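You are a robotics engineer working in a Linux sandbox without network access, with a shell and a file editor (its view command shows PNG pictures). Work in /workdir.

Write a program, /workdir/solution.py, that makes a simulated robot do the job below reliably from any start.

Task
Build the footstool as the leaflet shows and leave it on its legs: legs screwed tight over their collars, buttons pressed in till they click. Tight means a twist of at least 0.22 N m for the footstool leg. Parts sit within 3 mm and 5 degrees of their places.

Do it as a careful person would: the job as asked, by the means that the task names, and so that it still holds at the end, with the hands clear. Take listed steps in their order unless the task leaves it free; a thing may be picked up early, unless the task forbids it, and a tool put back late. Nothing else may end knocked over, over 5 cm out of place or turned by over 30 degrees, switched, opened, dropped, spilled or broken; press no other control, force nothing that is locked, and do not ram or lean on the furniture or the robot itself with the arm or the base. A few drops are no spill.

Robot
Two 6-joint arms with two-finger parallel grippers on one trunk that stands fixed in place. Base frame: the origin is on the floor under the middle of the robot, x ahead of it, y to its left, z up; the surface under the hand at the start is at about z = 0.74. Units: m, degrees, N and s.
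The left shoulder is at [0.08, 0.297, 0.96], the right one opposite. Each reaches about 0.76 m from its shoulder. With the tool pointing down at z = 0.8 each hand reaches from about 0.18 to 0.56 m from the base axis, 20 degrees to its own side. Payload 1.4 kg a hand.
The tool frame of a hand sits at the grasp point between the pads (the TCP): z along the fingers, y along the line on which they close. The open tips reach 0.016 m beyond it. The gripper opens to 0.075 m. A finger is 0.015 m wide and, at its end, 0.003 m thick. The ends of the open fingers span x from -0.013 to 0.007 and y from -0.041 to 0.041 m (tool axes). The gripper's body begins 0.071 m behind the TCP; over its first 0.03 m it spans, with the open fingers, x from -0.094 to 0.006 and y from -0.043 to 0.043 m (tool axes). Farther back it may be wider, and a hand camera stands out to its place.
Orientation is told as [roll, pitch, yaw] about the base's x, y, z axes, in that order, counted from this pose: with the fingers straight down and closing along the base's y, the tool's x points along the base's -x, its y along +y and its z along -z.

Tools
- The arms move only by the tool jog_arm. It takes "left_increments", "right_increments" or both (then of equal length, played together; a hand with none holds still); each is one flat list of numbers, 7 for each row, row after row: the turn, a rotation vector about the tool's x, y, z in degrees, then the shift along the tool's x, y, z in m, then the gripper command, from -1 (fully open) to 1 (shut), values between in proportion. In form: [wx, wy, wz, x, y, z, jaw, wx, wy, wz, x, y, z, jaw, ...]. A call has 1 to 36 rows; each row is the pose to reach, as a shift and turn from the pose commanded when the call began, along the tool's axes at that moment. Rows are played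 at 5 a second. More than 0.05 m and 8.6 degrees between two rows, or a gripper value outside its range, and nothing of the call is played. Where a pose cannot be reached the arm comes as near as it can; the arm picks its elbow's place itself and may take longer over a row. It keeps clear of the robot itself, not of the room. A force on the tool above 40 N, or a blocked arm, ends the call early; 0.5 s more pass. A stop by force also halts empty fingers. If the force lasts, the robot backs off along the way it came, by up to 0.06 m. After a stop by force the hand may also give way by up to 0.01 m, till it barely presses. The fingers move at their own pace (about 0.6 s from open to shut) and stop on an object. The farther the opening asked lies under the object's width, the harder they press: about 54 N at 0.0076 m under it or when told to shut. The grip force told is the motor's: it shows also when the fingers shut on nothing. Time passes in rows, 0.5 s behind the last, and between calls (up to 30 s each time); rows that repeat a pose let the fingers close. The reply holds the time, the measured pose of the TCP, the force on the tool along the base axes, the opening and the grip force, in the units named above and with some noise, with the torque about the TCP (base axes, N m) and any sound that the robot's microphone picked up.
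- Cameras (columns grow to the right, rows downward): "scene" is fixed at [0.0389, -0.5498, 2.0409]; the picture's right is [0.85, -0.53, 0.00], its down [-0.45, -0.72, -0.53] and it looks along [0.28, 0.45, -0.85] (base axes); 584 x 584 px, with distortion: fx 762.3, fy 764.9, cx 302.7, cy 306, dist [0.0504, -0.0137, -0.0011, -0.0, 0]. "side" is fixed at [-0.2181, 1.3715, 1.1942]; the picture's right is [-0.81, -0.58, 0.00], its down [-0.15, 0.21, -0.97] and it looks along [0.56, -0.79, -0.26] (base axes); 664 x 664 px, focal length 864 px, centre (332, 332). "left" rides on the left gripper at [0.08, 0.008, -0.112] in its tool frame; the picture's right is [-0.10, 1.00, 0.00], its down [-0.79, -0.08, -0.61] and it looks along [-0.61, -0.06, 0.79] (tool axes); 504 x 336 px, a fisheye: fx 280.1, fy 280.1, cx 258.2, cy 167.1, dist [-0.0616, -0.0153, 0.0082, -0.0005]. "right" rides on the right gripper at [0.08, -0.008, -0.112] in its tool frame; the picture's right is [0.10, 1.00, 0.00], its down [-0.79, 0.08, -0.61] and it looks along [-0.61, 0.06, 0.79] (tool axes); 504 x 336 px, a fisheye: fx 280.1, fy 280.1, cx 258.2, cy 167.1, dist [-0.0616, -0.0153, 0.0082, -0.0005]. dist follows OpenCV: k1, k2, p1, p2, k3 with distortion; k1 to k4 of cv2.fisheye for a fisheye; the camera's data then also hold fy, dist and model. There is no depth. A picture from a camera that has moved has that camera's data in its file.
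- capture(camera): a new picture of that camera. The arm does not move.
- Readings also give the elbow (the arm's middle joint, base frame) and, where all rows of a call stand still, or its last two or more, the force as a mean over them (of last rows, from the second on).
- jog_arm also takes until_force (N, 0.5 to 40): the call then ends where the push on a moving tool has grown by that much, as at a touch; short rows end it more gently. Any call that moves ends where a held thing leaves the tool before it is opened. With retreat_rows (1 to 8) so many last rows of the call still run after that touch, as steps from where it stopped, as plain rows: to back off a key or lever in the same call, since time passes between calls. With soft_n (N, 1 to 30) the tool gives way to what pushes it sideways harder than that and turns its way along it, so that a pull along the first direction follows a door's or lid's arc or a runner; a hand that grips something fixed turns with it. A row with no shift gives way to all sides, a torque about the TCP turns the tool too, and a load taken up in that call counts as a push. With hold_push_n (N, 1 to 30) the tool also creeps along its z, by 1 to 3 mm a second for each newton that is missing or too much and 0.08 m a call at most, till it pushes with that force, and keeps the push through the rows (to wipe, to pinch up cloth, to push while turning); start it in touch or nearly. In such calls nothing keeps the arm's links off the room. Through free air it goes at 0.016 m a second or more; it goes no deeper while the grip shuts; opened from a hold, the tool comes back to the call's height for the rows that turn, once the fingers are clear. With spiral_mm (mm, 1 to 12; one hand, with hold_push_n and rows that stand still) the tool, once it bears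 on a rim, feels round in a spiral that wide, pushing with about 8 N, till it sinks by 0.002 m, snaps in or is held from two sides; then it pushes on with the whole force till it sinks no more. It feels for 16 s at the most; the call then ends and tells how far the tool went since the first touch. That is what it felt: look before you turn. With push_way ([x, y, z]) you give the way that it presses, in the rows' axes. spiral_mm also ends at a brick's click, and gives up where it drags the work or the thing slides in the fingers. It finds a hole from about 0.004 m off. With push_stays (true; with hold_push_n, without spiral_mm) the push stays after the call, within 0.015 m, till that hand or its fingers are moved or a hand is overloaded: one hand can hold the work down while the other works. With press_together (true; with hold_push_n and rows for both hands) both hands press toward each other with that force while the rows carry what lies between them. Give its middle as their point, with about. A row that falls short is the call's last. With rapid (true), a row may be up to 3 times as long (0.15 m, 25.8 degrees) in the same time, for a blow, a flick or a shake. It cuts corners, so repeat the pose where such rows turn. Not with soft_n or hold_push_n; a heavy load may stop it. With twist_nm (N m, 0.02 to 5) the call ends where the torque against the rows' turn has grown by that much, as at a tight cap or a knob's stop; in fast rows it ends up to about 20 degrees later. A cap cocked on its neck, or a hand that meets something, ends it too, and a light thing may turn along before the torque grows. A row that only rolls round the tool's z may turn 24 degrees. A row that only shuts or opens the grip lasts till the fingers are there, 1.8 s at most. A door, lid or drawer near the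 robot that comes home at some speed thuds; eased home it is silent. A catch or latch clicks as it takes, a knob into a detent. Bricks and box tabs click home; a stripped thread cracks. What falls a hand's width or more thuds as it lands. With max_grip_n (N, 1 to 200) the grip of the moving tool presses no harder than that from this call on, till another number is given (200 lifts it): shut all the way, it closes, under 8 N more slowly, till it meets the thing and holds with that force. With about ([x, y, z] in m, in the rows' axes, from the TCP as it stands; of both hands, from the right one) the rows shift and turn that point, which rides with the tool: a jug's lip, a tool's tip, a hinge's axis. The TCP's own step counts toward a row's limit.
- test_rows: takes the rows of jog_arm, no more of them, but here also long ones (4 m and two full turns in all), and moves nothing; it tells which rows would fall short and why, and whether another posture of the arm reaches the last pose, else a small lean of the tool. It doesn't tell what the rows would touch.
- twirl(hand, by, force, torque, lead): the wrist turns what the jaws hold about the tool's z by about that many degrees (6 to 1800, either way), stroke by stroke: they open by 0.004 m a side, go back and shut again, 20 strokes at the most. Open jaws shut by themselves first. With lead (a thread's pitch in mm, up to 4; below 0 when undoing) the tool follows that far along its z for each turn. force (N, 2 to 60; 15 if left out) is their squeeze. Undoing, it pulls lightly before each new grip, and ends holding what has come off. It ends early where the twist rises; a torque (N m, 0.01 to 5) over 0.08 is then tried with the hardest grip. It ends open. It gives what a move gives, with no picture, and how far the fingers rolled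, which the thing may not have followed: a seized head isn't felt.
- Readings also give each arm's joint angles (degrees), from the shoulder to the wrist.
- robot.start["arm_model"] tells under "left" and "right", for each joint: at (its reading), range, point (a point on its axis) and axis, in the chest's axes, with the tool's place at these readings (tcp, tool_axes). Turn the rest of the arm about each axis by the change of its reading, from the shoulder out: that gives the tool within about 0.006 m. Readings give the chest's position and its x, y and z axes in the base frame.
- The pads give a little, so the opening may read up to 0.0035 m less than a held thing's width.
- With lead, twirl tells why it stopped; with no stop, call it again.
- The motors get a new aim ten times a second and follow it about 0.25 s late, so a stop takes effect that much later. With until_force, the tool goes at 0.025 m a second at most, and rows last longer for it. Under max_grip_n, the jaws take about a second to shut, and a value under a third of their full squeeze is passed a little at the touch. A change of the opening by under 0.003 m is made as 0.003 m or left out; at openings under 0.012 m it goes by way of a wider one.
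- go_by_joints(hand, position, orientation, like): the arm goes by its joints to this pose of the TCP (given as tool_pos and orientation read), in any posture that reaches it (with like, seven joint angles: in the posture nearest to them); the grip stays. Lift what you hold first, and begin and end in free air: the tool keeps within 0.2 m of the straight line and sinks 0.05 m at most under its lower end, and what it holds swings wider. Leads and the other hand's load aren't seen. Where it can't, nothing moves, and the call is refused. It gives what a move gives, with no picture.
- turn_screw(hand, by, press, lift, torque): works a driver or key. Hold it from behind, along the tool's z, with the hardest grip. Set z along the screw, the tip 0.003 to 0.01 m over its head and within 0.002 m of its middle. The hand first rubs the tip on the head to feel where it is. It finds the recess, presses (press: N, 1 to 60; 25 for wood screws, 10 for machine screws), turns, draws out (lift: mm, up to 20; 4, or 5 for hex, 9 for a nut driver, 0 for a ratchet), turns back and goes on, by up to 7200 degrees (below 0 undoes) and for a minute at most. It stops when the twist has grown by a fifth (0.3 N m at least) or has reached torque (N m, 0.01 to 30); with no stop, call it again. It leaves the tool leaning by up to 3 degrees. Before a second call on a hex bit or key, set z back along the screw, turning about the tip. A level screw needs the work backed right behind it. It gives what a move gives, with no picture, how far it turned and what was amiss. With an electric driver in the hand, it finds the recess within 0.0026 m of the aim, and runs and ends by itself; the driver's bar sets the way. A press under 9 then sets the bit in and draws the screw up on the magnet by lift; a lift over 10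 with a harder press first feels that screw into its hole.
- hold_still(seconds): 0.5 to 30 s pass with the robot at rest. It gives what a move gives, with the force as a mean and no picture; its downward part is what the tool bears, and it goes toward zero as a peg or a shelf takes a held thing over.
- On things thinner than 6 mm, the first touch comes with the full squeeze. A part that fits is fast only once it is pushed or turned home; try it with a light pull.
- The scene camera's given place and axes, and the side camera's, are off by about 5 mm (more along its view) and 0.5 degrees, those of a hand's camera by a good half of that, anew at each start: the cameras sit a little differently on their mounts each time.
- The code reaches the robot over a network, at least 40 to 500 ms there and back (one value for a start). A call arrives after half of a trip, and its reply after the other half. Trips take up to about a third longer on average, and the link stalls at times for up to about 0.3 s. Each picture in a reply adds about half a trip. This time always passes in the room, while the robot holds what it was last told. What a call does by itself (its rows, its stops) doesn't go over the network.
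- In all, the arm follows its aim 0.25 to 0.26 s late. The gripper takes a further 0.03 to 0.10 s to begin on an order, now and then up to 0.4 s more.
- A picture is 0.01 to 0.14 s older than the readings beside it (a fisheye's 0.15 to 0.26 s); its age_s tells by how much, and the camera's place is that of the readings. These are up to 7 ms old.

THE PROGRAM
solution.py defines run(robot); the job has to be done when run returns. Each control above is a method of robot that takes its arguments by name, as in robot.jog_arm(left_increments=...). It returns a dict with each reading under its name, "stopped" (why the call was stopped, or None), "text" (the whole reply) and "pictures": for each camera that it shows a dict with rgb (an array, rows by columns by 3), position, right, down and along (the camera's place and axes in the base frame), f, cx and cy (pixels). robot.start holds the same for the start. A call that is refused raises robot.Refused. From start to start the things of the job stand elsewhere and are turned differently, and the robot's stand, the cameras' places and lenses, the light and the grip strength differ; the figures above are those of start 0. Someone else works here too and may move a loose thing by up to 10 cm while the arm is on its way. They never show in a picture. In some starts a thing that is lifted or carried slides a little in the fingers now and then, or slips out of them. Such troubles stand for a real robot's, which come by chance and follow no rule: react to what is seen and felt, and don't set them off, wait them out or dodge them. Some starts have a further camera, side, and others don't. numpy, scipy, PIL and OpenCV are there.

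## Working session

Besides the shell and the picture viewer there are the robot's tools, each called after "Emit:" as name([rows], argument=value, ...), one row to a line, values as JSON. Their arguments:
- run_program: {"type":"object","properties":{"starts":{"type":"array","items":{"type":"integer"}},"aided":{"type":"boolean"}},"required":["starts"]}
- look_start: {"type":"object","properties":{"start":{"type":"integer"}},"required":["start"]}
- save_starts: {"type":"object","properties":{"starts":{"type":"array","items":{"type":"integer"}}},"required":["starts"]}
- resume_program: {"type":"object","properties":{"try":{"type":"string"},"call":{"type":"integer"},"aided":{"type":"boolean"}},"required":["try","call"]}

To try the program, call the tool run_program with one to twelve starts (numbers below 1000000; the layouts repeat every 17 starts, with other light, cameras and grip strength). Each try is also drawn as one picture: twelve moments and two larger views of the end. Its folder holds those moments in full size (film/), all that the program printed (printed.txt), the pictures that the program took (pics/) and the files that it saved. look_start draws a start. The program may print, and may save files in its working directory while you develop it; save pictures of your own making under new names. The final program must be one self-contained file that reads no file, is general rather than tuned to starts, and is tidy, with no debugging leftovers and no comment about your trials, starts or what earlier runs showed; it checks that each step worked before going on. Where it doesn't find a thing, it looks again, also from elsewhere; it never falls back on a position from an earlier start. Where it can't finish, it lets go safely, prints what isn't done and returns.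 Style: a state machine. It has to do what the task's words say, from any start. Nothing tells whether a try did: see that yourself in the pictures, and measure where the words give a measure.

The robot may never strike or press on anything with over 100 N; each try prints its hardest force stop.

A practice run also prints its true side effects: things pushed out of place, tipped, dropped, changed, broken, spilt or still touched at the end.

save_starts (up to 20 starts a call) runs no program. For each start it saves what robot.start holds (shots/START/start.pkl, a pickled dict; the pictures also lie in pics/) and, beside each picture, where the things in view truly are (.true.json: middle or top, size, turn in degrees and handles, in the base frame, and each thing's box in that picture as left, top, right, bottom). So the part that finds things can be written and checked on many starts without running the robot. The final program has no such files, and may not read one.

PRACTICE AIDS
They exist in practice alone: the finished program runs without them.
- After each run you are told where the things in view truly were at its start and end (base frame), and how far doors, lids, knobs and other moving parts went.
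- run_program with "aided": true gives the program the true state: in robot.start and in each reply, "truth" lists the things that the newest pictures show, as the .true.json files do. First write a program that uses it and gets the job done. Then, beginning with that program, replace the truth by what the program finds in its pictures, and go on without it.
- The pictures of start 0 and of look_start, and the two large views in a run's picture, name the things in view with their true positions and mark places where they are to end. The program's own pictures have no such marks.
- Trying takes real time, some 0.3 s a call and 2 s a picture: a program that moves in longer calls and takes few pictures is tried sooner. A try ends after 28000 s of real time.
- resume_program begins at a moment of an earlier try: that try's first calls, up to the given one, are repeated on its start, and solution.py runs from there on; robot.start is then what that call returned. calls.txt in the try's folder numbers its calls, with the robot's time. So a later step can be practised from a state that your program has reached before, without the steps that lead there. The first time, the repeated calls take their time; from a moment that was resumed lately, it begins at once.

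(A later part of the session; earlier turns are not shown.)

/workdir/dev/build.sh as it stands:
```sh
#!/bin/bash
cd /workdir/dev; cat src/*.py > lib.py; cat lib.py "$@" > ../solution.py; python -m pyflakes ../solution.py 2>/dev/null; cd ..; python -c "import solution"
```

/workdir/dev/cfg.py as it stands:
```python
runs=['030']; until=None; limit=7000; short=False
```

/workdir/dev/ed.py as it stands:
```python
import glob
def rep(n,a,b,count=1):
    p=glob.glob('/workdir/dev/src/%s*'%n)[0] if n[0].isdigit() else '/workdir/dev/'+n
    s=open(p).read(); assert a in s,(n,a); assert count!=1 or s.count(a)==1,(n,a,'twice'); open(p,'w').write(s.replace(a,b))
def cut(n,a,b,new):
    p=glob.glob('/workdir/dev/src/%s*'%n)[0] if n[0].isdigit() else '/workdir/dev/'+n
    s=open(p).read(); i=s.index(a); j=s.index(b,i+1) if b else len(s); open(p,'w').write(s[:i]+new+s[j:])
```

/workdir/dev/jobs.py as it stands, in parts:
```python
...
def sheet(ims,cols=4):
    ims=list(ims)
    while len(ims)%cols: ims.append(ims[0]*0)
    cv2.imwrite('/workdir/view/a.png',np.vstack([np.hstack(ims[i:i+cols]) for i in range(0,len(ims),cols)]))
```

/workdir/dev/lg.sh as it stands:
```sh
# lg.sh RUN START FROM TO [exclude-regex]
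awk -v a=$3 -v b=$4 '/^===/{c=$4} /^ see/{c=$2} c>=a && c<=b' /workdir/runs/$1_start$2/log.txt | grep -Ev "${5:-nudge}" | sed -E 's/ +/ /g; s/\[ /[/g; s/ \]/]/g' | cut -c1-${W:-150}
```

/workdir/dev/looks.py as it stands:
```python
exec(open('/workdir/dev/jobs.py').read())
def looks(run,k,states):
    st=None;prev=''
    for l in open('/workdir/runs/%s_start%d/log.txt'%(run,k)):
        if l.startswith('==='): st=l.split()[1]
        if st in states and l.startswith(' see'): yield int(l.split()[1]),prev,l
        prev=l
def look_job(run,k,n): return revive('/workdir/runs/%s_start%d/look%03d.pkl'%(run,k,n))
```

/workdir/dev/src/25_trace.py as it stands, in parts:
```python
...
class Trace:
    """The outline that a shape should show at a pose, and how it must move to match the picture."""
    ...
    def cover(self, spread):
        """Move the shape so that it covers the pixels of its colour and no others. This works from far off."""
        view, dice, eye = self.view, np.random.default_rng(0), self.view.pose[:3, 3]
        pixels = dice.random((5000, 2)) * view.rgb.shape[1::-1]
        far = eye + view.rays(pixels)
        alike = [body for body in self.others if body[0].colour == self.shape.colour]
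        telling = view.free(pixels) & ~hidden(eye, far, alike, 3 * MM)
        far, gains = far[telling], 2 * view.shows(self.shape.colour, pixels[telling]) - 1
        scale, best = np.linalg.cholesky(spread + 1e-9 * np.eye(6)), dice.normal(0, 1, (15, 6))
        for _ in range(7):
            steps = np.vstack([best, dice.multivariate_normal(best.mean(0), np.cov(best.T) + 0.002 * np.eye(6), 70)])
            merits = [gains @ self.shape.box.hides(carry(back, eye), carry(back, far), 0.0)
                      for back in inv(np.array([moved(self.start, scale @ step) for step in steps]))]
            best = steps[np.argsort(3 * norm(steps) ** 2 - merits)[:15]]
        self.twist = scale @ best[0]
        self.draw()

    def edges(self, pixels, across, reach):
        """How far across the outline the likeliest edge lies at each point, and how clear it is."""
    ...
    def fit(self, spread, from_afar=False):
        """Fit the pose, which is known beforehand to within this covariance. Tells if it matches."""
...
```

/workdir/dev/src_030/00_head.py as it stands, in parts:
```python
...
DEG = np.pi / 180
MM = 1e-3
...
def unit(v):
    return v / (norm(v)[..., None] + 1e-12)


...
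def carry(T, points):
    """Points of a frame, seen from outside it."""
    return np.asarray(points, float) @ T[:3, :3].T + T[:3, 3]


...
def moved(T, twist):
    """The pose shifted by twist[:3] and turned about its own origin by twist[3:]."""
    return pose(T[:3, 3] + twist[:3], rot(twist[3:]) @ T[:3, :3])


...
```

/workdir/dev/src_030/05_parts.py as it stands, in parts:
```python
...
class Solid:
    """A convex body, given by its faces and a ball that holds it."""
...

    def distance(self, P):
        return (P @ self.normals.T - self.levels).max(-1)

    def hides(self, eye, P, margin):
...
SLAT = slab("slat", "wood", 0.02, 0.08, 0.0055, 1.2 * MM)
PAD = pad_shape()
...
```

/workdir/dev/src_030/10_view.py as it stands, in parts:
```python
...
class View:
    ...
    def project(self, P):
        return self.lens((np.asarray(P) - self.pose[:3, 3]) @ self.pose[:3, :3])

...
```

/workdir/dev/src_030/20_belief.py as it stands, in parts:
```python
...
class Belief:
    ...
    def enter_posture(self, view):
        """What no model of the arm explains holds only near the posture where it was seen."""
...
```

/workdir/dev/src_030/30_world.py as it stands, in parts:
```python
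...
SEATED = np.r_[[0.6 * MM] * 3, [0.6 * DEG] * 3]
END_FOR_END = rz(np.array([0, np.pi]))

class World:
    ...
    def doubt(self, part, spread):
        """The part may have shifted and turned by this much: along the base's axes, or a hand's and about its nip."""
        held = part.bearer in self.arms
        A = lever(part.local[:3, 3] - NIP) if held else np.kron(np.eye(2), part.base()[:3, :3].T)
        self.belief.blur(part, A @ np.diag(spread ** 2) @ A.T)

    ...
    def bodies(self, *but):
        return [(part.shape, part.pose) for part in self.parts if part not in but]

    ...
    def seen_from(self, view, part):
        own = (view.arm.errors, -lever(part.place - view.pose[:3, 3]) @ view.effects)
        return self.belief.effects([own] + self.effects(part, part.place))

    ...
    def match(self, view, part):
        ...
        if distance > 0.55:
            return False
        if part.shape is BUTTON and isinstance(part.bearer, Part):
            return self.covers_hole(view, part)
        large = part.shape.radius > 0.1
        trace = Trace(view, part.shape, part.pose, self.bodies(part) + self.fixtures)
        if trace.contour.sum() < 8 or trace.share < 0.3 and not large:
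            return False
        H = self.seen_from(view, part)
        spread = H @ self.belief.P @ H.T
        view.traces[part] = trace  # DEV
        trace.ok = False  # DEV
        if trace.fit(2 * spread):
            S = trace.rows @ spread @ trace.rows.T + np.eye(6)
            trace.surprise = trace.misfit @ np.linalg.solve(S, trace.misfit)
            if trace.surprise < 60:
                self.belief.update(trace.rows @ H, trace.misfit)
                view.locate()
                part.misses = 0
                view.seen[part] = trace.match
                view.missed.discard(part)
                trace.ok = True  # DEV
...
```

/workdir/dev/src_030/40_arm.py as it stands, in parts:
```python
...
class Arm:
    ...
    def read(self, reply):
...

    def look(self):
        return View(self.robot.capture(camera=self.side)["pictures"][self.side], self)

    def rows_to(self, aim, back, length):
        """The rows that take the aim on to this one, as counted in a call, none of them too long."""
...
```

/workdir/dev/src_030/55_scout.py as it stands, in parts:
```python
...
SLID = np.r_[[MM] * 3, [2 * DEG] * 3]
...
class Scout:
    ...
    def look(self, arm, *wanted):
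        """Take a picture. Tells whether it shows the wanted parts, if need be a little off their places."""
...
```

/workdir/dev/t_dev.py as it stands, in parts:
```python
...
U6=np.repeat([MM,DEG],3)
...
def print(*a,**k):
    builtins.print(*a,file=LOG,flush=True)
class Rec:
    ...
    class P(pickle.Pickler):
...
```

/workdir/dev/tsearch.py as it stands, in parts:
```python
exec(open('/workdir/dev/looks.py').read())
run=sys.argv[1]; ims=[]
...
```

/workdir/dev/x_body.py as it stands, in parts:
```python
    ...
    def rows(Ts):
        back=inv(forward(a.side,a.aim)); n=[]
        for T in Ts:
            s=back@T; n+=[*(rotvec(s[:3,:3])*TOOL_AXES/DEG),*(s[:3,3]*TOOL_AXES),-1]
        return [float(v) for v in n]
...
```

```bash
cd /workdir/dev; python - <<'E'
from ed import *
rep('25',"""        scale, best = np.linalg.cholesky(spread + 1e-9 * np.eye(6)), dice.normal(0, 1, (15, 6))
""","""        box = Solid(self.shape.skin, [X, Y, Z, -X, -Y, -Z])
        scale, best = np.linalg.cholesky(spread + 1e-9 * np.eye(6)), dice.normal(0, 1, (15, 6))
""")
rep('25',"gains @ self.shape.box.hides","gains @ box.hides")
E
bash build.sh t_dev.py; cat > tcover.py <<'E'
exec(open('/workdir/dev/looks.py').read())
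ims=[]
for a in sys.argv[2:]:
    k,n=map(int,a.split(':'))
    j=look_job(sys.argv[1],k,n); w=j.world; v=j.view
    part=[x.held for x in j.arms if x.held][0]
    w.doubt(part,.25*SLID)
    w.belief.enter_posture(v)
    w.doubt(part,5*SLID*[1,.4,1,1,1,1])
    H=w.seen_from(v,part); S=H@w.belief.P@H.T
    im=np.clip(v.rgb*min(2.2,200/np.percentile(v.rgb,97)),0,255).astype(np.uint8)[...,::-1].copy()
    for far,c in ((0,(0,0,255)),(1,(0,255,0))):
        t0=time.time(); t=Trace(v,part.shape,part.pose,w.bodies(part)+w.fixtures); ok=t.fit(2*S,far)
        print(a,far,ok,'%.2f'%t.match,t.twist/U6,len(t.holes),t.contour.sum(),'%.1fs'%(time.time()-t0))
        for u in v.project(carry(moved(t.start,t.twist),t.points)): cv2.circle(im,tuple(np.int32(u.round())),1,c,-1)
    cv2.putText(im,a,(5,20),0,.6,(255,255,255)); ims.append(im)
sheet(ims,3)
E
python tcover.py 030 19:894 19:939 19:942 19:943 19:948 23:984 23:1072 18:831 21:1001 29:80 19:109
```

```text
19:894 0 True 0.66 [ 2.01 -7.15  5.57  0.76 -2.73 -1.59] 0 35 0.0s
19:894 1 True 1.00 [ -3.43 -14.39   5.44   1.34  -3.2   -4.66] 0 33 0.4s
19:939 0 True 0.97 [-3.4  -9.4   5.14  1.63 -3.37 -4.05] 0 36 0.0s
19:939 1 True 1.00 [-3.52 -9.6   5.01  1.59 -3.28 -4.09] 0 35 0.4s
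19:942 0 True 0.59 [-25.68  -4.03  16.94  -6.43  -4.    -8.86] 0 46 0.0s
19:942 1 True 0.86 [11.2  16.43 -7.04  2.85  2.61  3.45] 0 43 0.4s
19:943 0 False 0.23 [13.47 -7.29 12.56 -2.69 -0.84  6.45] 0 204 0.0s
19:943 1 True 1.00 [ -2.38  12.74  33.6   -6.94 -13.17   3.03] 0 173 0.4s
19:948 0 False 0.22 [ 6.54  0.35 26.54 -9.29  3.44  3.69] 0 187 0.0s
19:948 1 True 1.00 [  2.65  17.77  20.97  -4.86 -19.84   3.41] 0 192 0.4s
23:984 0 False 0.58 [ 3.21  0.31 -4.62  2.67  0.52  1.35] 0 48 0.0s
23:984 1 True 0.74 [ 35.71  -4.89 -11.15   2.51  -4.01   7.18] 0 43 0.4s
23:1072 0 False 0.47 [21.47 -3.4   2.45 -1.97  4.03  9.54] 0 68 0.0s
23:1072 1 True 0.87 [19.37  3.47 -1.32 -1.35  0.13 -4.05] 0 47 0.4s
18:831 0 True 0.68 [ 4.77 -8.06  6.82  0.05 -4.22 -0.83] 0 56 0.0s
18:831 1 True 0.76 [  4.22 -12.5   -2.33  -0.96  -2.92  -6.43] 0 55 0.4s
21:1001 0 True 0.66 [ 8.27 -3.23  3.76 -0.66 -1.82  3.36] 0 35 0.0s
21:1001 1 True 1.00 [-10.11  -7.84   4.66  -0.84  -2.72  -3.7 ] 0 34 0.4s
29:80 0 False 0.42 [-5.44  3.11  9.    8.09  2.12  0.92] 0 38 0.0s
29:80 1 True 0.65 [ 1.75 -0.46  1.23  3.78 -0.08 -5.66] 0 43 0.3s
19:109 0 False 0.54 [-6.01 -1.45  1.63 -0.03 -0.09  7.02] 0 35 0.0s
19:109 1 True 0.97 [ 0.44  9.85 -3.56 -1.93  0.11  6.62] 0 38 0.3s
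```

View /workdir/view/a.png

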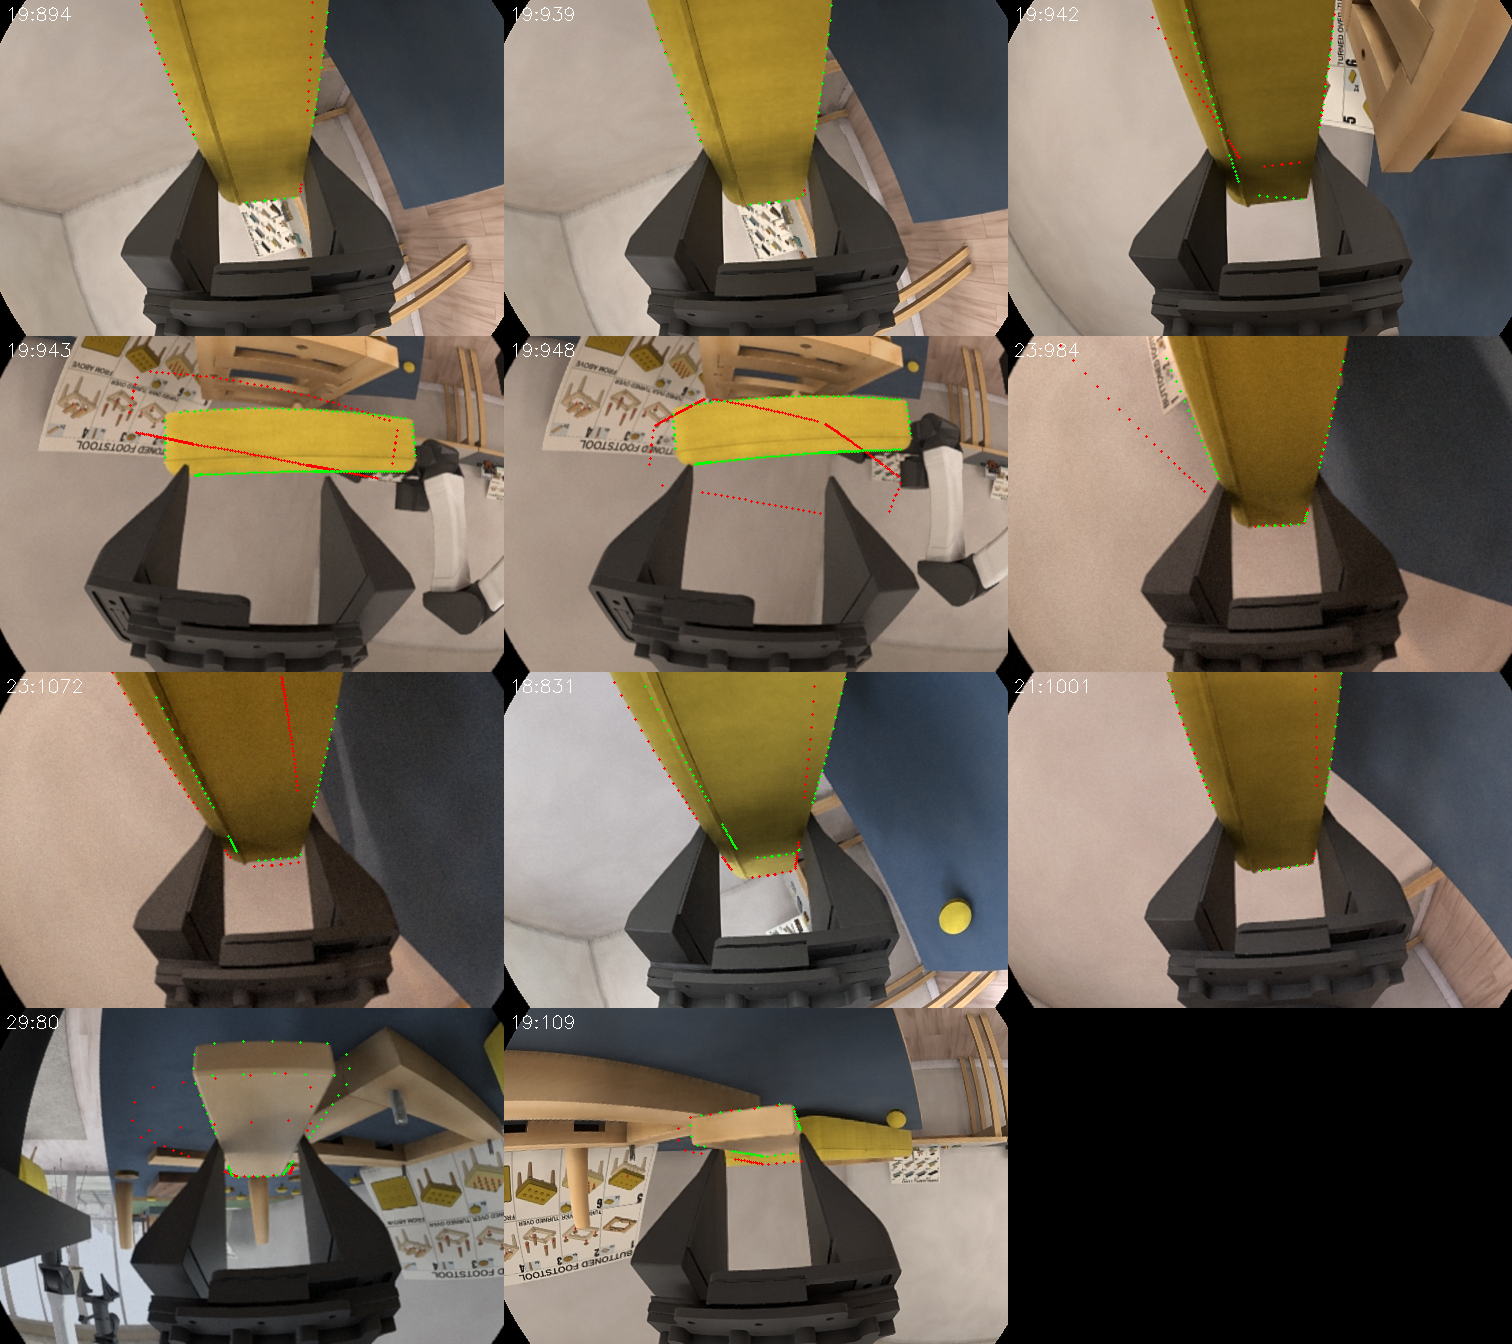

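```bash
cd /workdir/dev; python - <<'E'
from ed import *
rep('25',"""        box = Solid(self.shape.skin, [X, Y, Z, -X, -Y, -Z])
""","""        hull = self.shape.hull()
""")
rep('25',"gains @ box.hides","gains @ hull.hides")
rep('25',"dice.random((5000, 2))","dice.random((4000, 2))")
rep('05',"""    def distance(self, P):
        return np.min([solid.distance(P) for solid in self.solids], 0)
""","""    def hull(self):
        \"\"\"The convex body within the shape's rounded edges.\"\"\"
        P, a, b, rounding = np.split(self.edges, [3, 6, 9], 1)
        ways = unit(np.array([a, b, a + b]))
        return Solid(np.vstack(P + ways * rounding), np.unique(np.vstack(ways), axis=0))

    def distance(self, P):
        return np.min([solid.distance(P) for solid in self.solids], 0)
""")
E
bash build.sh t_dev.py; sed -i 's/5\*SLID\*\[1,.4,1,1,1,1\]/3*IN_HAND/' tcover.py;  python tcover.py 030 19:894 19:939 19:942 19:943 19:948 23:984 23:1072 18:831 21:1001 29:80 19:109 | grep " 1 "
```

```text
19:894 1 True 1.00 [ -3.72 -14.32   5.02   1.28  -2.93  -4.76] 0 34 0.5s
19:939 1 True 0.94 [-3.55 -9.6   4.97  1.54 -3.25 -4.1 ] 0 36 0.4s
19:942 1 False 0.43 [-9.61 16.51 -3.39  1.7   3.49 -3.33] 0 42 0.5s
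19:943 1 True 1.00 [ -2.04  12.13  33.67  -6.99 -13.19   2.68] 0 170 0.4s
19:948 1 False 0.45 [  2.05   2.6   14.44  -3.55 -11.21   4.38] 0 204 0.4s
23:984 1 True 0.98 [ 28.62  -7.58 -12.9    3.34  -5.98   9.98] 0 42 0.5s
23:1072 1 True 1.00 [-10.23  -6.14   3.86  -2.05  -0.16  -4.32] 0 39 0.5s
18:831 1 True 0.95 [-0.4  -2.85  7.17  0.72 -5.22 -4.43] 0 55 0.4s
21:1001 1 True 1.00 [-10.49  -8.19   4.02  -0.73  -2.32  -3.6 ] 0 34 0.4s
29:80 1 True 0.91 [ 3.76 -6.59 -1.92  2.47 -0.61 -5.26] 0 44 0.3s
19:109 1 False 0.49 [ 4.2   5.86  0.51  0.25 -1.52  1.84] 0 43 0.3s
```

```bash
cd /workdir/dev; python - <<'E'
from ed import *
cut('30',"        H = self.seen_from(view, part)\n        spread = H @ self.belief.P @ H.T\n        view.traces","            S = trace.rows","""        H, P = self.seen_from(view, part), self.belief.P.copy()
        fits = trace.fit(2 * H @ P @ H.T)
        if trace.match < 0.85 and part.bearer in self.arms and part.shape in (PAD, SLAT):
            self.doubt(part, SKEWED)
            other = Trace(view, part.shape, part.pose, trace.others)
            if other.fit(2 * H @ self.belief.P @ H.T, from_afar=True) and other.match > max(trace.match + 0.05, 0.75):
                trace, fits, P = other, True, self.belief.P
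            self.belief.P = P
        view.traces[part] = trace  # DEV
        trace.ok = False  # DEV
        if fits:
""")
rep('30',"S = trace.rows @ spread @ trace.rows.T + np.eye(6)","S = trace.rows @ H @ P @ H.T @ trace.rows.T + np.eye(6)")
rep('30',"END_FOR_END =","SKEWED = np.r_[5 * MM, 2 * MM, 5 * MM, [10 * DEG] * 3]\nEND_FOR_END =")
E
sed -n 1,75p src/20_belief.py; cat fake.py | head -120
```

```text
# ---------------------------------------------------------------- joint estimate

class Belief:
    """A Kalman filter over items (arm errors, landmarks, parts) that can each be corrected."""

    def __init__(self):
        self.index = {}
        self.P = np.zeros((0, 0))

    def forget(self, item, spread):
        """Enter an item, or make it uncertain again and unrelated to the others."""
        spread = np.asarray(spread, float)
        if item not in self.index:
            self.index[item] = np.arange(len(spread)) + len(self.P)
            self.P = np.pad(self.P, (0, len(spread)))
        i = self.index[item]
        self.P[i, :] = self.P[:, i] = 0
        self.P[i, i] = spread ** 2

    def drop(self, items):
        for item in items:
            del self.index[item]
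        kept = np.concatenate(list(self.index.values()))
        self.P = self.P[np.ix_(kept, kept)]
        self.index = {item: np.searchsorted(kept, i) for item, i in self.index.items()}

    def blur(self, item, covariance):
        self.P[np.ix_(self.index[item], self.index[item])] += covariance

    def fade(self, item, part, kept, spread):
        i = self.index[item][part]
        self.P[i, :] *= kept[:, None]
        self.P[:, i] *= kept
        self.P[i, i] += (1 - kept ** 2) * spread ** 2

    def effects(self, pieces):
        H = np.zeros((len(pieces[0][1]), len(self.P)))
        for item, matrix in pieces:
            H[:, self.index[item]] += matrix
        return H

    def update(self, H, misfit):
        """Take in measurements whose noise has been scaled to one."""
        HP = H @ self.P
        gain = np.linalg.solve(HP @ H.T + np.eye(len(H)), HP).T
        step = gain @ misfit
        self.P = self.P - gain @ HP
        self.P = (self.P + self.P.T) / 2
        for item, i in self.index.items():
            item.correct(step[i])

    def enter_posture(self, view):
        """What no model of the arm explains holds only near the posture where it was seen."""
        errors, q = view.arm.errors, view.posture[0]
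        way = np.abs(q - errors.last_seen)
        kept = 0.97 * np.exp(-way / (6 * DEG) - norm(way) / (40 * DEG))
        self.fade(errors, Errors.STRAY, kept, Errors.SPREAD[Errors.STRAY])
        errors.values[Errors.STRAY] *= kept
        errors.last_seen = q


class Landmark:
    """A hole or a button's head, as a point."""

    LEVELS = {"dot": (TABLE + 0.018, 0.018), "oval": (TABLE + 0.0185, 0.003)}

    def __init__(self, kind, place):
        self.kind, self.place, self.sightings = kind, place, 0

    def correct(self, step):
        self.place = self.place + step


# kinematic dry run of the whole job
exec(open('/workdir/dev/jobs.py').read())
import types
OUT=[]
def print(*a,**k):
    if str(a[0]).split()[0] not in ('grip','grasp','nudge','feel','in','lowered','released','put','stroke','tighten','frame','lifted','seen','pad','bearing','rubbed','press','let'): OUT.append(' '.join(map(str,a)))
def checkpoint(job,state):
    if state!=CFG.get('st'): OUT.append('== %s cpu %.0f t %.0f'%(state,time.process_time()-CFG['c0'],CFG['t']))
    if state!=CFG.get('st') and state in ('turn_over','slats','pad','buttons'):
        v=job.__dict__.pop('view',None); dump(job,'/workdir/dev/jobs/%d_%s.pkl'%(CFG['k'],state)); job.view=v
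    CFG['st']=state
    CFG['n']=CFG.get('n',0)*(state==CFG.get('s0'))+1; CFG['s0']=state
    if state==CFG['until'] or CFG['n']>(5 if state=='turn_over' else 22): raise Halt
def follow(s,postures,rest=2,jaw=None,burden=None,free=True,**o):
    if burden is not None: s.burden=burden
    for _ in range(3): s.q=s.q+postures[-1]-s.posture
    if jaw is not None: s.opening=s.jaw=np.ravel(jaw)[-1]
    s.reply['stopped']=None; CFG['t']+=.2*(len(postures)+rest)+.8
def grip(s,o,**k): s.jaw=o; s.opening=o or CFG['w']; CFG['t']+=1.8
Arm.follow,Arm.grip=follow,grip; Arm.clicked=lambda s:True
def look(s,arm,*w): s.view=types.SimpleNamespace(seen=dict.fromkeys(s.world.parts,1),missed=set()); CFG['t']+=.5; return True
Scout.look=look
_pick=Handler.pick
def pick(s,m):
    CFG['w']=m.width
    if m.stop is not None: CFG['ex'].append((m.part.shape,m.stop,(0,0,255) if abs(m.stop[2,2])<.5 else (0,160,0) if m.stop[2,2]>0 else (255,0,255)))
    if m.part.shape is PAD: CFG['h'].append((m.part.pose@m.grasp.open,(255,0,0))); CFG['ex'].append((PAD,m.part.pose,(255,0,0)))
    _pick(s,m)
Handler.pick=pick
def stroke(s): s.sweep(s.first); s.sweep(s.last); CFG['t']+=9.5*1500*DEG/(s.first-s.last); s.leg.fast=True
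Screwing.stroke=stroke
def dry(k,until=None,prep=None,begin='clear_bench'):
    CFG['k']=k; j=job_of(k) if begin=='clear_bench' else load('/workdir/dev/jobs/%d_%s.pkl'%(k,begin)); OUT.clear(); CFG.update(until=until,c0=time.process_time(),t=0,ex=[],h=[],st=None)
    for a in j.arms: a.robot=types.SimpleNamespace(Refused=FloatingPointError); a.reply={a.side+'_grip_force':0}
    if prep: prep(j)
    j0=job_of(k) if begin=='clear_bench' else load('/workdir/dev/jobs/%d_%s.pkl'%(k,begin))
    try: j.run(begin)
    except Halt: pass
    CFG['until']=None; checkpoint(j,'end')
    return j,plan_view(j0,CFG['ex'],CFG['h'],z=260)
if __name__=='__main__':
    from multiprocessing import Pool
    def one(k):
        try: im=dry(k,os.environ.get('UNTIL'),None,os.environ.get('BEGIN','clear_bench'))[1]
        except Exception: OUT.append(traceback.format_exc()); im=plan_view(job_of(k),z=260)
        open('/tmp/dry%d.txt'%k,'w').write('\n'.join(OUT)+'\n'); return im
    ks=[int(a) for a in sys.argv[1:]] or range(17)
    with __import__('multiprocessing').get_context('fork').Pool(2) as p: sheet(p.map(one,ks,1),5)
```

```bash
cd /workdir/runs/030_start24; grep -n capture calls.txt | sed -n 20,23p; sed -n 100,112p calls.txt | cut -c1-200; ls | head -20; ls pics | head -5; cat pics/$(ls pics | grep json | grep -v true | sed -n 30p)
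```

```text
50:50 101.5 s capture
56:56 108.1 s capture
60:60 117.4 s capture
63:63 120.8 s capture
100 182.3 s jog_arm
101 183.9 s jog_arm
102 183.9 s capture
103 186.1 s jog_arm
104 186.9 s jog_arm
105 188.4 s jog_arm
106 188.5 s capture
107 194.7 s jog_arm
108 194.7 s capture
109 196.2 s jog_arm
110 198.0 s jog_arm
111 198.9 s jog_arm
112 199.8 s jog_arm
calls.txt
film
film.png
log.txt
look041.pkl
look044.pkl
look048.pkl
look050.pkl
look056.pkl
look060.pkl
look063.pkl
look067.pkl
look069.pkl
look075.pkl
look079.pkl
look082.pkl
look086.pkl
look089.pkl
look095.pkl
look099.pkl
000_left.json
000_left.png
000_right.json
000_right.png
000_scene.json
{"position": [0.3463, -0.2495, 0.9329], "right": [0.9927, 0.0834, 0.0866], "down": [0.057, -0.9609, 0.2708], "along": [0.1058, -0.2639, -0.9587], "f": 280.1, "cx": 258.2, "cy": 167.1, "fy": 280.1, "dist": [-0.0616, -0.0153, 0.0082, -0.0005], "model": "fisheye", "age_s": 0.241}
```

```bash
cd /workdir/dev; python - <<'E'
from ed import *
rep('40',"""    def look(self):
        return View""","""    def look(self):
        \"\"\"Pictures come late, so the arm first has to stand still for a moment.\"\"\"
        self.read(self.robot.hold_still(seconds=0.5))
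        return View""")
E
cat src/65_screw.py; W=200 bash lg.sh 030 25 660 760 | cut -c1-330 | head -40
```

```text
# ---------------------------------------------------------------- screwing a leg on

class Screwing:
    """Turns a leg down its bolt in strokes, slowly and by feel near the thread's end, then tightens it."""

    OPENING, GRIP, FREE_TURN, TIGHT = 0.044, 30, 1330 * DEG, 0.34

    def __init__(self, handler, leg):
        self.handler, self.world, self.leg = handler, handler.world, leg
        options = []
        yaws = np.arange(-180, 181, 5) * DEG
        for self.arm in handler.arms:
            space = Space(self.world, self.arm, [leg], alone=True)
            for self.pitch in np.array([10, 0, -10, -18, -26, -34, -42, -50, -58]) * DEG:
                postures = self.arm.reach(self.hand(yaws))
                free = (space.room(postures, self.OPENING) > 0.012) & (self.arm.room(postures) > 7 * DEG) & (postures[:, 2] > -40 * DEG)
                for run in np.split(np.arange(len(yaws)), np.flatnonzero(~free)):
                    run = yaws[run[free[run]]]
                    if len(run) > 5:
                        merit = min(run[-1] - run[0], 200 * DEG) - 15 * self.swing()
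                        options.append((merit, self.arm, self.pitch, run[-1], run[0]))
        if not options:
            raise Trouble(f"no hand can turn the {leg}")
        _, self.arm, self.pitch, self.first, self.last = max(options, key=lambda option: option[0])

    def hand(self, yaw):
        R = rz(yaw) @ ry(self.pitch)
        return pose(carry(self.leg.pose, 0.038 * Z) - R @ NIP, R)

    def swing(self):
        """The radius of the circle on which the wrist goes round the leg; a wide one drags the frame."""
        return abs((ry(self.pitch) @ (LINKS[5] + NIP))[0])

    def yaw(self):
        middle = (self.first + self.last) / 2
        return middle + heading(rz(-middle) @ self.arm.pose[:3, :3] @ ry(-self.pitch))

    def sweep(self, end, step=15 * DEG, **options):
        start = self.yaw()
        count = int(abs(end - start) / step) + 2
        steps = np.minimum(1, np.minimum(np.arange(count) + 1, np.arange(count)[::-1] + 0.7) / 2)
        postures = self.arm.reach(self.hand(start + (end - start) * np.cumsum(steps) / steps.sum()))
        if self.arm.room(postures).min() < 0:
            raise Trouble(f"the {self.leg} has moved out of reach")
        self.arm.follow(postures, rapid=step > 7 * DEG, rest=1, **options)

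    def shut(self, squeeze):
        self.arm.grip(0, max_grip_n=squeeze)
        if not 0.022 < self.arm.opening < 0.034:
            raise Trouble(f"the fingers missed the {self.leg}")

    def twist(self):
        arm = self.arm
        return (arm.torque + cross(arm.pose[:3, 3] - self.leg.place, arm.force))[2]

    def watch(self):
        self.world.doubt(self.leg.bearer, 2 * NUDGED)
        self.world.doubt(self.leg, np.eye(6)[2] * MM)
        if not (self.handler.look(self.arm, self.leg.bearer) and self.leg.misses < 2 or self.handler.look(self.arm, self.leg)):
            if self.leg.misses > 1:
                self.handler.lose(self.leg)
            raise Trouble(f"the {self.leg} is not seen on its bolt")

    def run(self):
        arm, leg, middle = self.arm, self.leg, (self.first + self.last) / 2
        print("screw", arm.side, self.pitch / DEG, self.first / DEG, self.last / DEG)  # DEV
        before = leg.bearer.pose  # DEV
        self.handler.travel(arm, Space(self.world, arm).way_off(self.hand(middle), 0.045, self.OPENING), self.OPENING)
        self.watch()
        arm.glide(self.hand(middle))
        start = leg.place
        while not leg.fast and norm(leg.place - start) < 0.012:
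            if leg.turned > 2.2 * self.FREE_TURN:
                raise Trouble(f"the {leg} turns without getting tight")
            if self.stroke():
                self.tighten(middle + 10 * DEG)
        print("frame moved", gap(before, leg.bearer.pose) / U6)  # DEV
        self.handler.rise(arm, 0.045)

    def stroke(self):
        """Go back, grip, turn and let go. Tells whether the turn met resistance."""
        arm, leg = self.arm, self.leg
        self.sweep(self.first)
        arm.settle(self.hand(self.first), 4 * MM)
        m1 = arm.miss(self.hand(self.first)) / MM  # DEV
        self.shut(self.GRIP)
        free_end = max(self.last, self.first - self.FREE_TURN + leg.turned)
        if free_end < self.first - 30 * DEG:
            self.sweep(free_end, np.interp(self.swing(), [0.04, 0.1], [15, 7]) * DEG, free=False)
        if free_end > self.last + 15 * DEG:
            self.sweep(self.last, 5 * DEG, free=False, twist_nm=0.15)
        leg.turned += self.first - self.yaw()
        resisted, astray = arm.reply["stopped"] or self.twist() > 0.25, arm.miss(self.hand(self.yaw()))
        print("stroke %.0f twist %.2f" % (leg.turned / DEG, self.twist()), m1, astray / MM, arm.force, arm.opening)  # DEV
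        arm.grip(self.OPENING)
        if norm(astray) > 6 * MM:
            self.watch()
        return resisted

    def tighten(self, yaw):
        """Turn on in small steps with the hardest grip, bearing down so that the frame stays."""
        arm = self.arm
        self.sweep(yaw + 4 * DEG)
        self.watch()
        arm.glide(self.hand(yaw))
        unloaded, twists = self.twist(), []
        self.shut(200)
        arm.burden_at = NIP
        while len(twists) < 8 and not self.leg.fast:
            yaw -= 3 * DEG
            arm.glide(self.hand(yaw), 0.004, burden=6 * Z, free=False)
            twists.append(self.twist() - unloaded)
            self.leg.fast = len(twists) > 2 and min(twists[-2:]) > self.TIGHT
        arm.follow([arm.posture], burden=np.zeros(3), free=False, rest=0)
        arm.grip(self.OPENING)
        self.watch()
        print("tighten", round(unloaded, 2), np.array(twists), "leg height %.1f" % (self.leg.local[2, 3] / MM + 85.5))  # DEV
 see 662 l [-0.52 0.38 0.05] 
grasp miss [0.88 -0.38 -0.78]
grip 0.0317 25.9
lifted [2.03 0.26 33.04 0.52 -0.34 -0.] [0.6 -0.5 -2.8] 0.0314 0.0274
 see 668 l [-0.29 0.25 -0.39] leg:1.00/1
seen [1.52 0.66 1.12 -0.1 0.58 -0.26]
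 see 670 l [1.49 0.09 0.43] leg:0.93/4
legs: the leg at [0.359, 0.291, 0.869] has slid far in the fingers
=== legs call 671 t 1102 cpu 52
 see 675 l [-0.57 -0.81 -0.43] leg:0.98/1
put down [-1.25 -0.95 -0.15 -0.23 0.4 0.22] [-0.1 -1.1 1.3]
 see 681 l [0.35 0.76 0.36] 
released [-0.71 0.34 -0.01 -0.03 -0.01 -0.04] 
fetch leg at [0.333, 0.674, 0.805] left cost 0.8 pitch 20 False
 see 686 l [-0.89 -0.4 0.63] 
grasp miss [0.08 -0.93 -0.27]
grip 0.0319 29.1
lifted [2.15 3.36 35.55 0.52 -0.49 -0.] [1.1 2. -2.5] 0.0317 0.0317
 see 693 l [0.11 0.03 -0.1] leg:1.00/1
seen [2.26 3.36 35.75 -0.97 -0.2 0.03]
 see 695 l [0.66 0.1 -0.01] !col:0.47/-1 !col:0.53/-1 leg:1.00/1
 see 697 l [0.4 0.29 0.17] !col:0.37/-1 !col:0.54/-1 leg:1.00/1
in hand [-0.71 -0.27 -10.18] lean 0.6 [-0.99 0.39 16.45] 
 feel [-1.98 -0.11 -1.22] [-0.9 1.6 2.1] 
lowered [-2.12 -0.53 4.55 0.32 0.07 -1.06] [-0.2 1.1 6.2] 
 see 708 l [-0.05 0.19 0.22] !col:0.42/-1 !col:0.29/-1
released [-2. -0.79 -0.4 -0.19 0.45 0.41] 
=== legs call 709 t 1153 cpu 54
screw left -18.0 100.0 -100.0
 see 711 l [-0.33 -0.3 -0.39] !col:0.35/-1
stroke 198 twist 0.09 [0.09 -0.12 -0.24] [1.16 -0.28 -0.2] [-2.6 -0.7 0.3] 0.0269
stroke 397 twist 0.09 [-0.2 1.12 0.06] [2.72 -0.85 0.11] [-2.7 -1.9 -0.1] 0.0271
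stroke 595 twist 0.06 [-0.11 0.74 0.45] [1.3 -0.26 0.82] [-2.5 -2. -0.5] 0.0271
stroke 793 twist 0.08 [0.4 0.84 0.29] [1.69 0.1 -0.19] [-2.8 -1.9 0.2] 0.0264
stroke 991 twist 0.06 [1.38 1.03 -0.33] [1.5 0.47 -0.9] [-2.5 -1.1 0.8] 0.0269
stroke 1190 twist 0.08 [0.61 0.34 0.06] [2.02 0.53 0.69] [-3.3 -1.5 -0.4] 0.0269
stroke 1389 twist 0.04 [1.27 0.84 0.57] [1.77 -0.07 0.04] [-3.2 -1.1 0.3] 0.0262
STOP ['time: 1235.2', "left joints allow a turn about the tool's z of: [230.0, -10.0]", 'stopped in row 4 (left hand): the torque grew by the amount asked; the commanded pose is now the measured one']
stroke 1392 twist -0.09 [-0.06 1.62 -0.34] [1.51 -0.29 0.12] [-0.4 0.3 0.] 0.0269
 see 748 l [-0.02 -0.03 -0.04] pad:0.97/28 !col:0.25/-1 !col:0.17/-1
```

```bash
cd /workdir/dev; grep -n -A14 "=== turn_over" ../runs/030_start25/log.txt | cut -c1-420 | head -60
```

```text
468:=== turn_over call 782 t 1285 cpu 56
469-shift stool at [0.412, 0.163, 0.753] left cost 3.1 pitch 170 [0.49 0.16 0.84] 105
470- see 784 l [-2.19  1.63  0.12] 
471-  nudge [  1.07  -0.86 -29.01]
472-grasp miss [ 1.53 -1.13  0.24]
473-grip 0.0398 59.2
474-lifted [-2.6   0.94 27.72  0.38  1.21 -0.09] [ -0.2  -0.7 -12.9] 0.0398 0.0398
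475- see 790 l [ 0.06 -0.05 -0.07] sto:1.00/0
476-seen [-2.75  0.61 26.79  0.52  1.07 -0.27]
477- see 793 l [ 0.14 -0.14  0.12] !pad:0.00/-1 sto:0.97/1
478-put down [ 3.34 -1.21  0.72  0.14 -0.59  0.2 ] [ 1.  -1.2 -7.6]
479-let down 10 [ 9.33  1.82 -2.82 -1.54  5.9  -0.82] [-1.1 -1.1  2.7]
480- see 805 l [ 0.18 -0.24  0.59] 
481-released [-3.3  -2.33 -0.43  0.08 -0.07 -0.97] 
482:=== turn_over call 806 t 1334 cpu 60
483-shift stool at [0.488, 0.158, 0.84] left cost 18.7 pitch 90 [0.56 0.14 0.89] 128
484- see 808 l [-0.79  0.02 -0.76] 
485-  nudge [  2.86  -0.37 -23.53]
486-  nudge [  0.25   0.09 -22.18]
487-grasp miss [ 1.98 -2.19  3.34]
488-grip 0.025 58.6
489-lifted [-2.47  0.51 33.05  0.07  0.58  0.04] [ -0.2  -0.2 -13. ] 0.025 0.025
490- see 816 l [-0.48  0.57 -0.77] sto:0.97/1
491-seen [-3.46  1.43 33.92  0.13  0.71 -0.03]
492-STOP ['time: 1369.0', "left joints allow a turn about the tool's z of: [60.0, -180.0]", 'stops so far: 1', 'stopped in row 29 (left hand): the arm was blocked; the commanded pose is now the measured one'] [-38.35  24.5   11.82 -92.81  45.51 -57.17] [ -38.31   18.08    9.03 -106.32   58.08  -63.22] [ 0.4 -1.4 -7.1]
493-turn_over: the left arm was stopped: stopped in row 29 (left hand): the arm was blocked; the commanded pose is now the measured one
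494:=== turn_over call 818 t 1370 cpu 72
495-STOP ['time: 1373.8', "left joints allow a turn about the tool's z of: [60.0, -180.0]", 'stops so far: 2', 'stopped in row 6 (left hand): the arm was blocked; the commanded pose is now the measured one'] [-38.33  24.08  10.   -86.19  43.4  -54.81] [-38.24  18.14   5.61 -94.35  53.57 -60.66] [-1.3  0.7 -2.2]
496- see 825 l [ 0.21 -0.25  0.34] sto:0.96/3
497-put down [ 1.21  1.07  1.48 -0.06 -0.23  0.2 ] [ 1.3 -1.7 -3.6]
498-let down 14 [ 0.16 -0.03  0.17 -0.11 -0.13  0.01] [ 5.5 -0.6  3.1]
499- see 838 l [ 0.61 -0.15  0.79] 
500-released [ 0.51 -0.74 -0.29 -0.02  0.02  0.15] 
501-shift stool at [0.49, 0.159, 0.84] left cost 19.5 pitch 90 [0.56 0.14 0.89] 128
502- see 840 l [ 0.01  0.13 -0.47] 
503-  nudge [  2.34  -0.57 -26.19]
504-  nudge [  2.02  -0.54 -25.83]
505-  nudge [ -0.77   0.03 -26.57]
506-grasp miss [-2.86 -0.65 -0.07]
507-grip 0.025 59.5
508-lifted [ 0.81  0.66 32.27 -0.08  0.51  0.15] [ -0.4  -0.7 -13.5] 0.025 0.025
--
513:=== turn_over call 851 t 1437 cpu 83
514-  eased
515-STOP ['time: 1441.5', "left joints allow a turn about the tool's z of: [50.0, -180.0]", 'stops so far: 4', 'stopped in row 7 (left hand): the arm was blocked; the commanded pose is now the measured one'] [-36.88  19.57  17.21 -95.3   36.53 -58.4 ] [ -36.77   14.31   12.9  -104.27   43.93  -64.2 ] [-2.1  0.2 -1.8]
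516-  eased
517-STOP ['time: 1449.9', "left joints allow a turn about the tool's z of: [60.0, -180.0]", 'stops so far: 5', 'stopped in row 30 (left hand): the arm was blocked; the commanded pose is now the measured one'] [-15.12  12.4   -1.21 -60.01 -26.   -55.51] [-14.76   8.72  -6.64 -73.15 -27.96 -57.11] [ 0.9 -0.3 -8.2]
518-recover: the left arm was stopped: stopped in row 30 (left hand): the arm was blocked; the commanded pose is now the measured one
519- see 861 l [ 0.08 -0.2   0.28] sto:0.93/4
520-put down [ 1.26  0.36  1.15 -0.37 -0.65 -0.13] [ 2.8 -1.4 -4.8]
521-let down 14 [ 1.11 -1.9  -0.11 -0.54  0.07 -0.18] [ 4.7 -1.3  2.9]
522- see 874 l [ 0.22  0.53 -0.55] 
523-released [ 1.69 -2.84  0.41  0.04 -0.07 -0.21] 
524-shift stool at [0.493, 0.157, 0.841] left cost 20.7 pitch 90 [0.56 0.14 0.89] 128
525- see 876 l [ 0.26 -0.28  0.48] 
526-  nudge [  3.77  -0.72 -21.16]
527-  nudge [ -0.15  -0.48 -21.05]
--
535:=== turn_over call 886 t 1507 cpu 96
536-STOP ['time: 1511.2', "left joints allow a turn about the tool's z of: [60.0, -180.0]", 'stops so far: 7', 'stopped in row 6 (left hand): the arm was blocked; the commanded pose is now the measured one'] [-39.17  25.48   9.2  -87.6   44.99 -55.02] [-39.16  19.58   4.58 -94.27  53.86 -60.24] [-2.1  2.  -1.2]
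```

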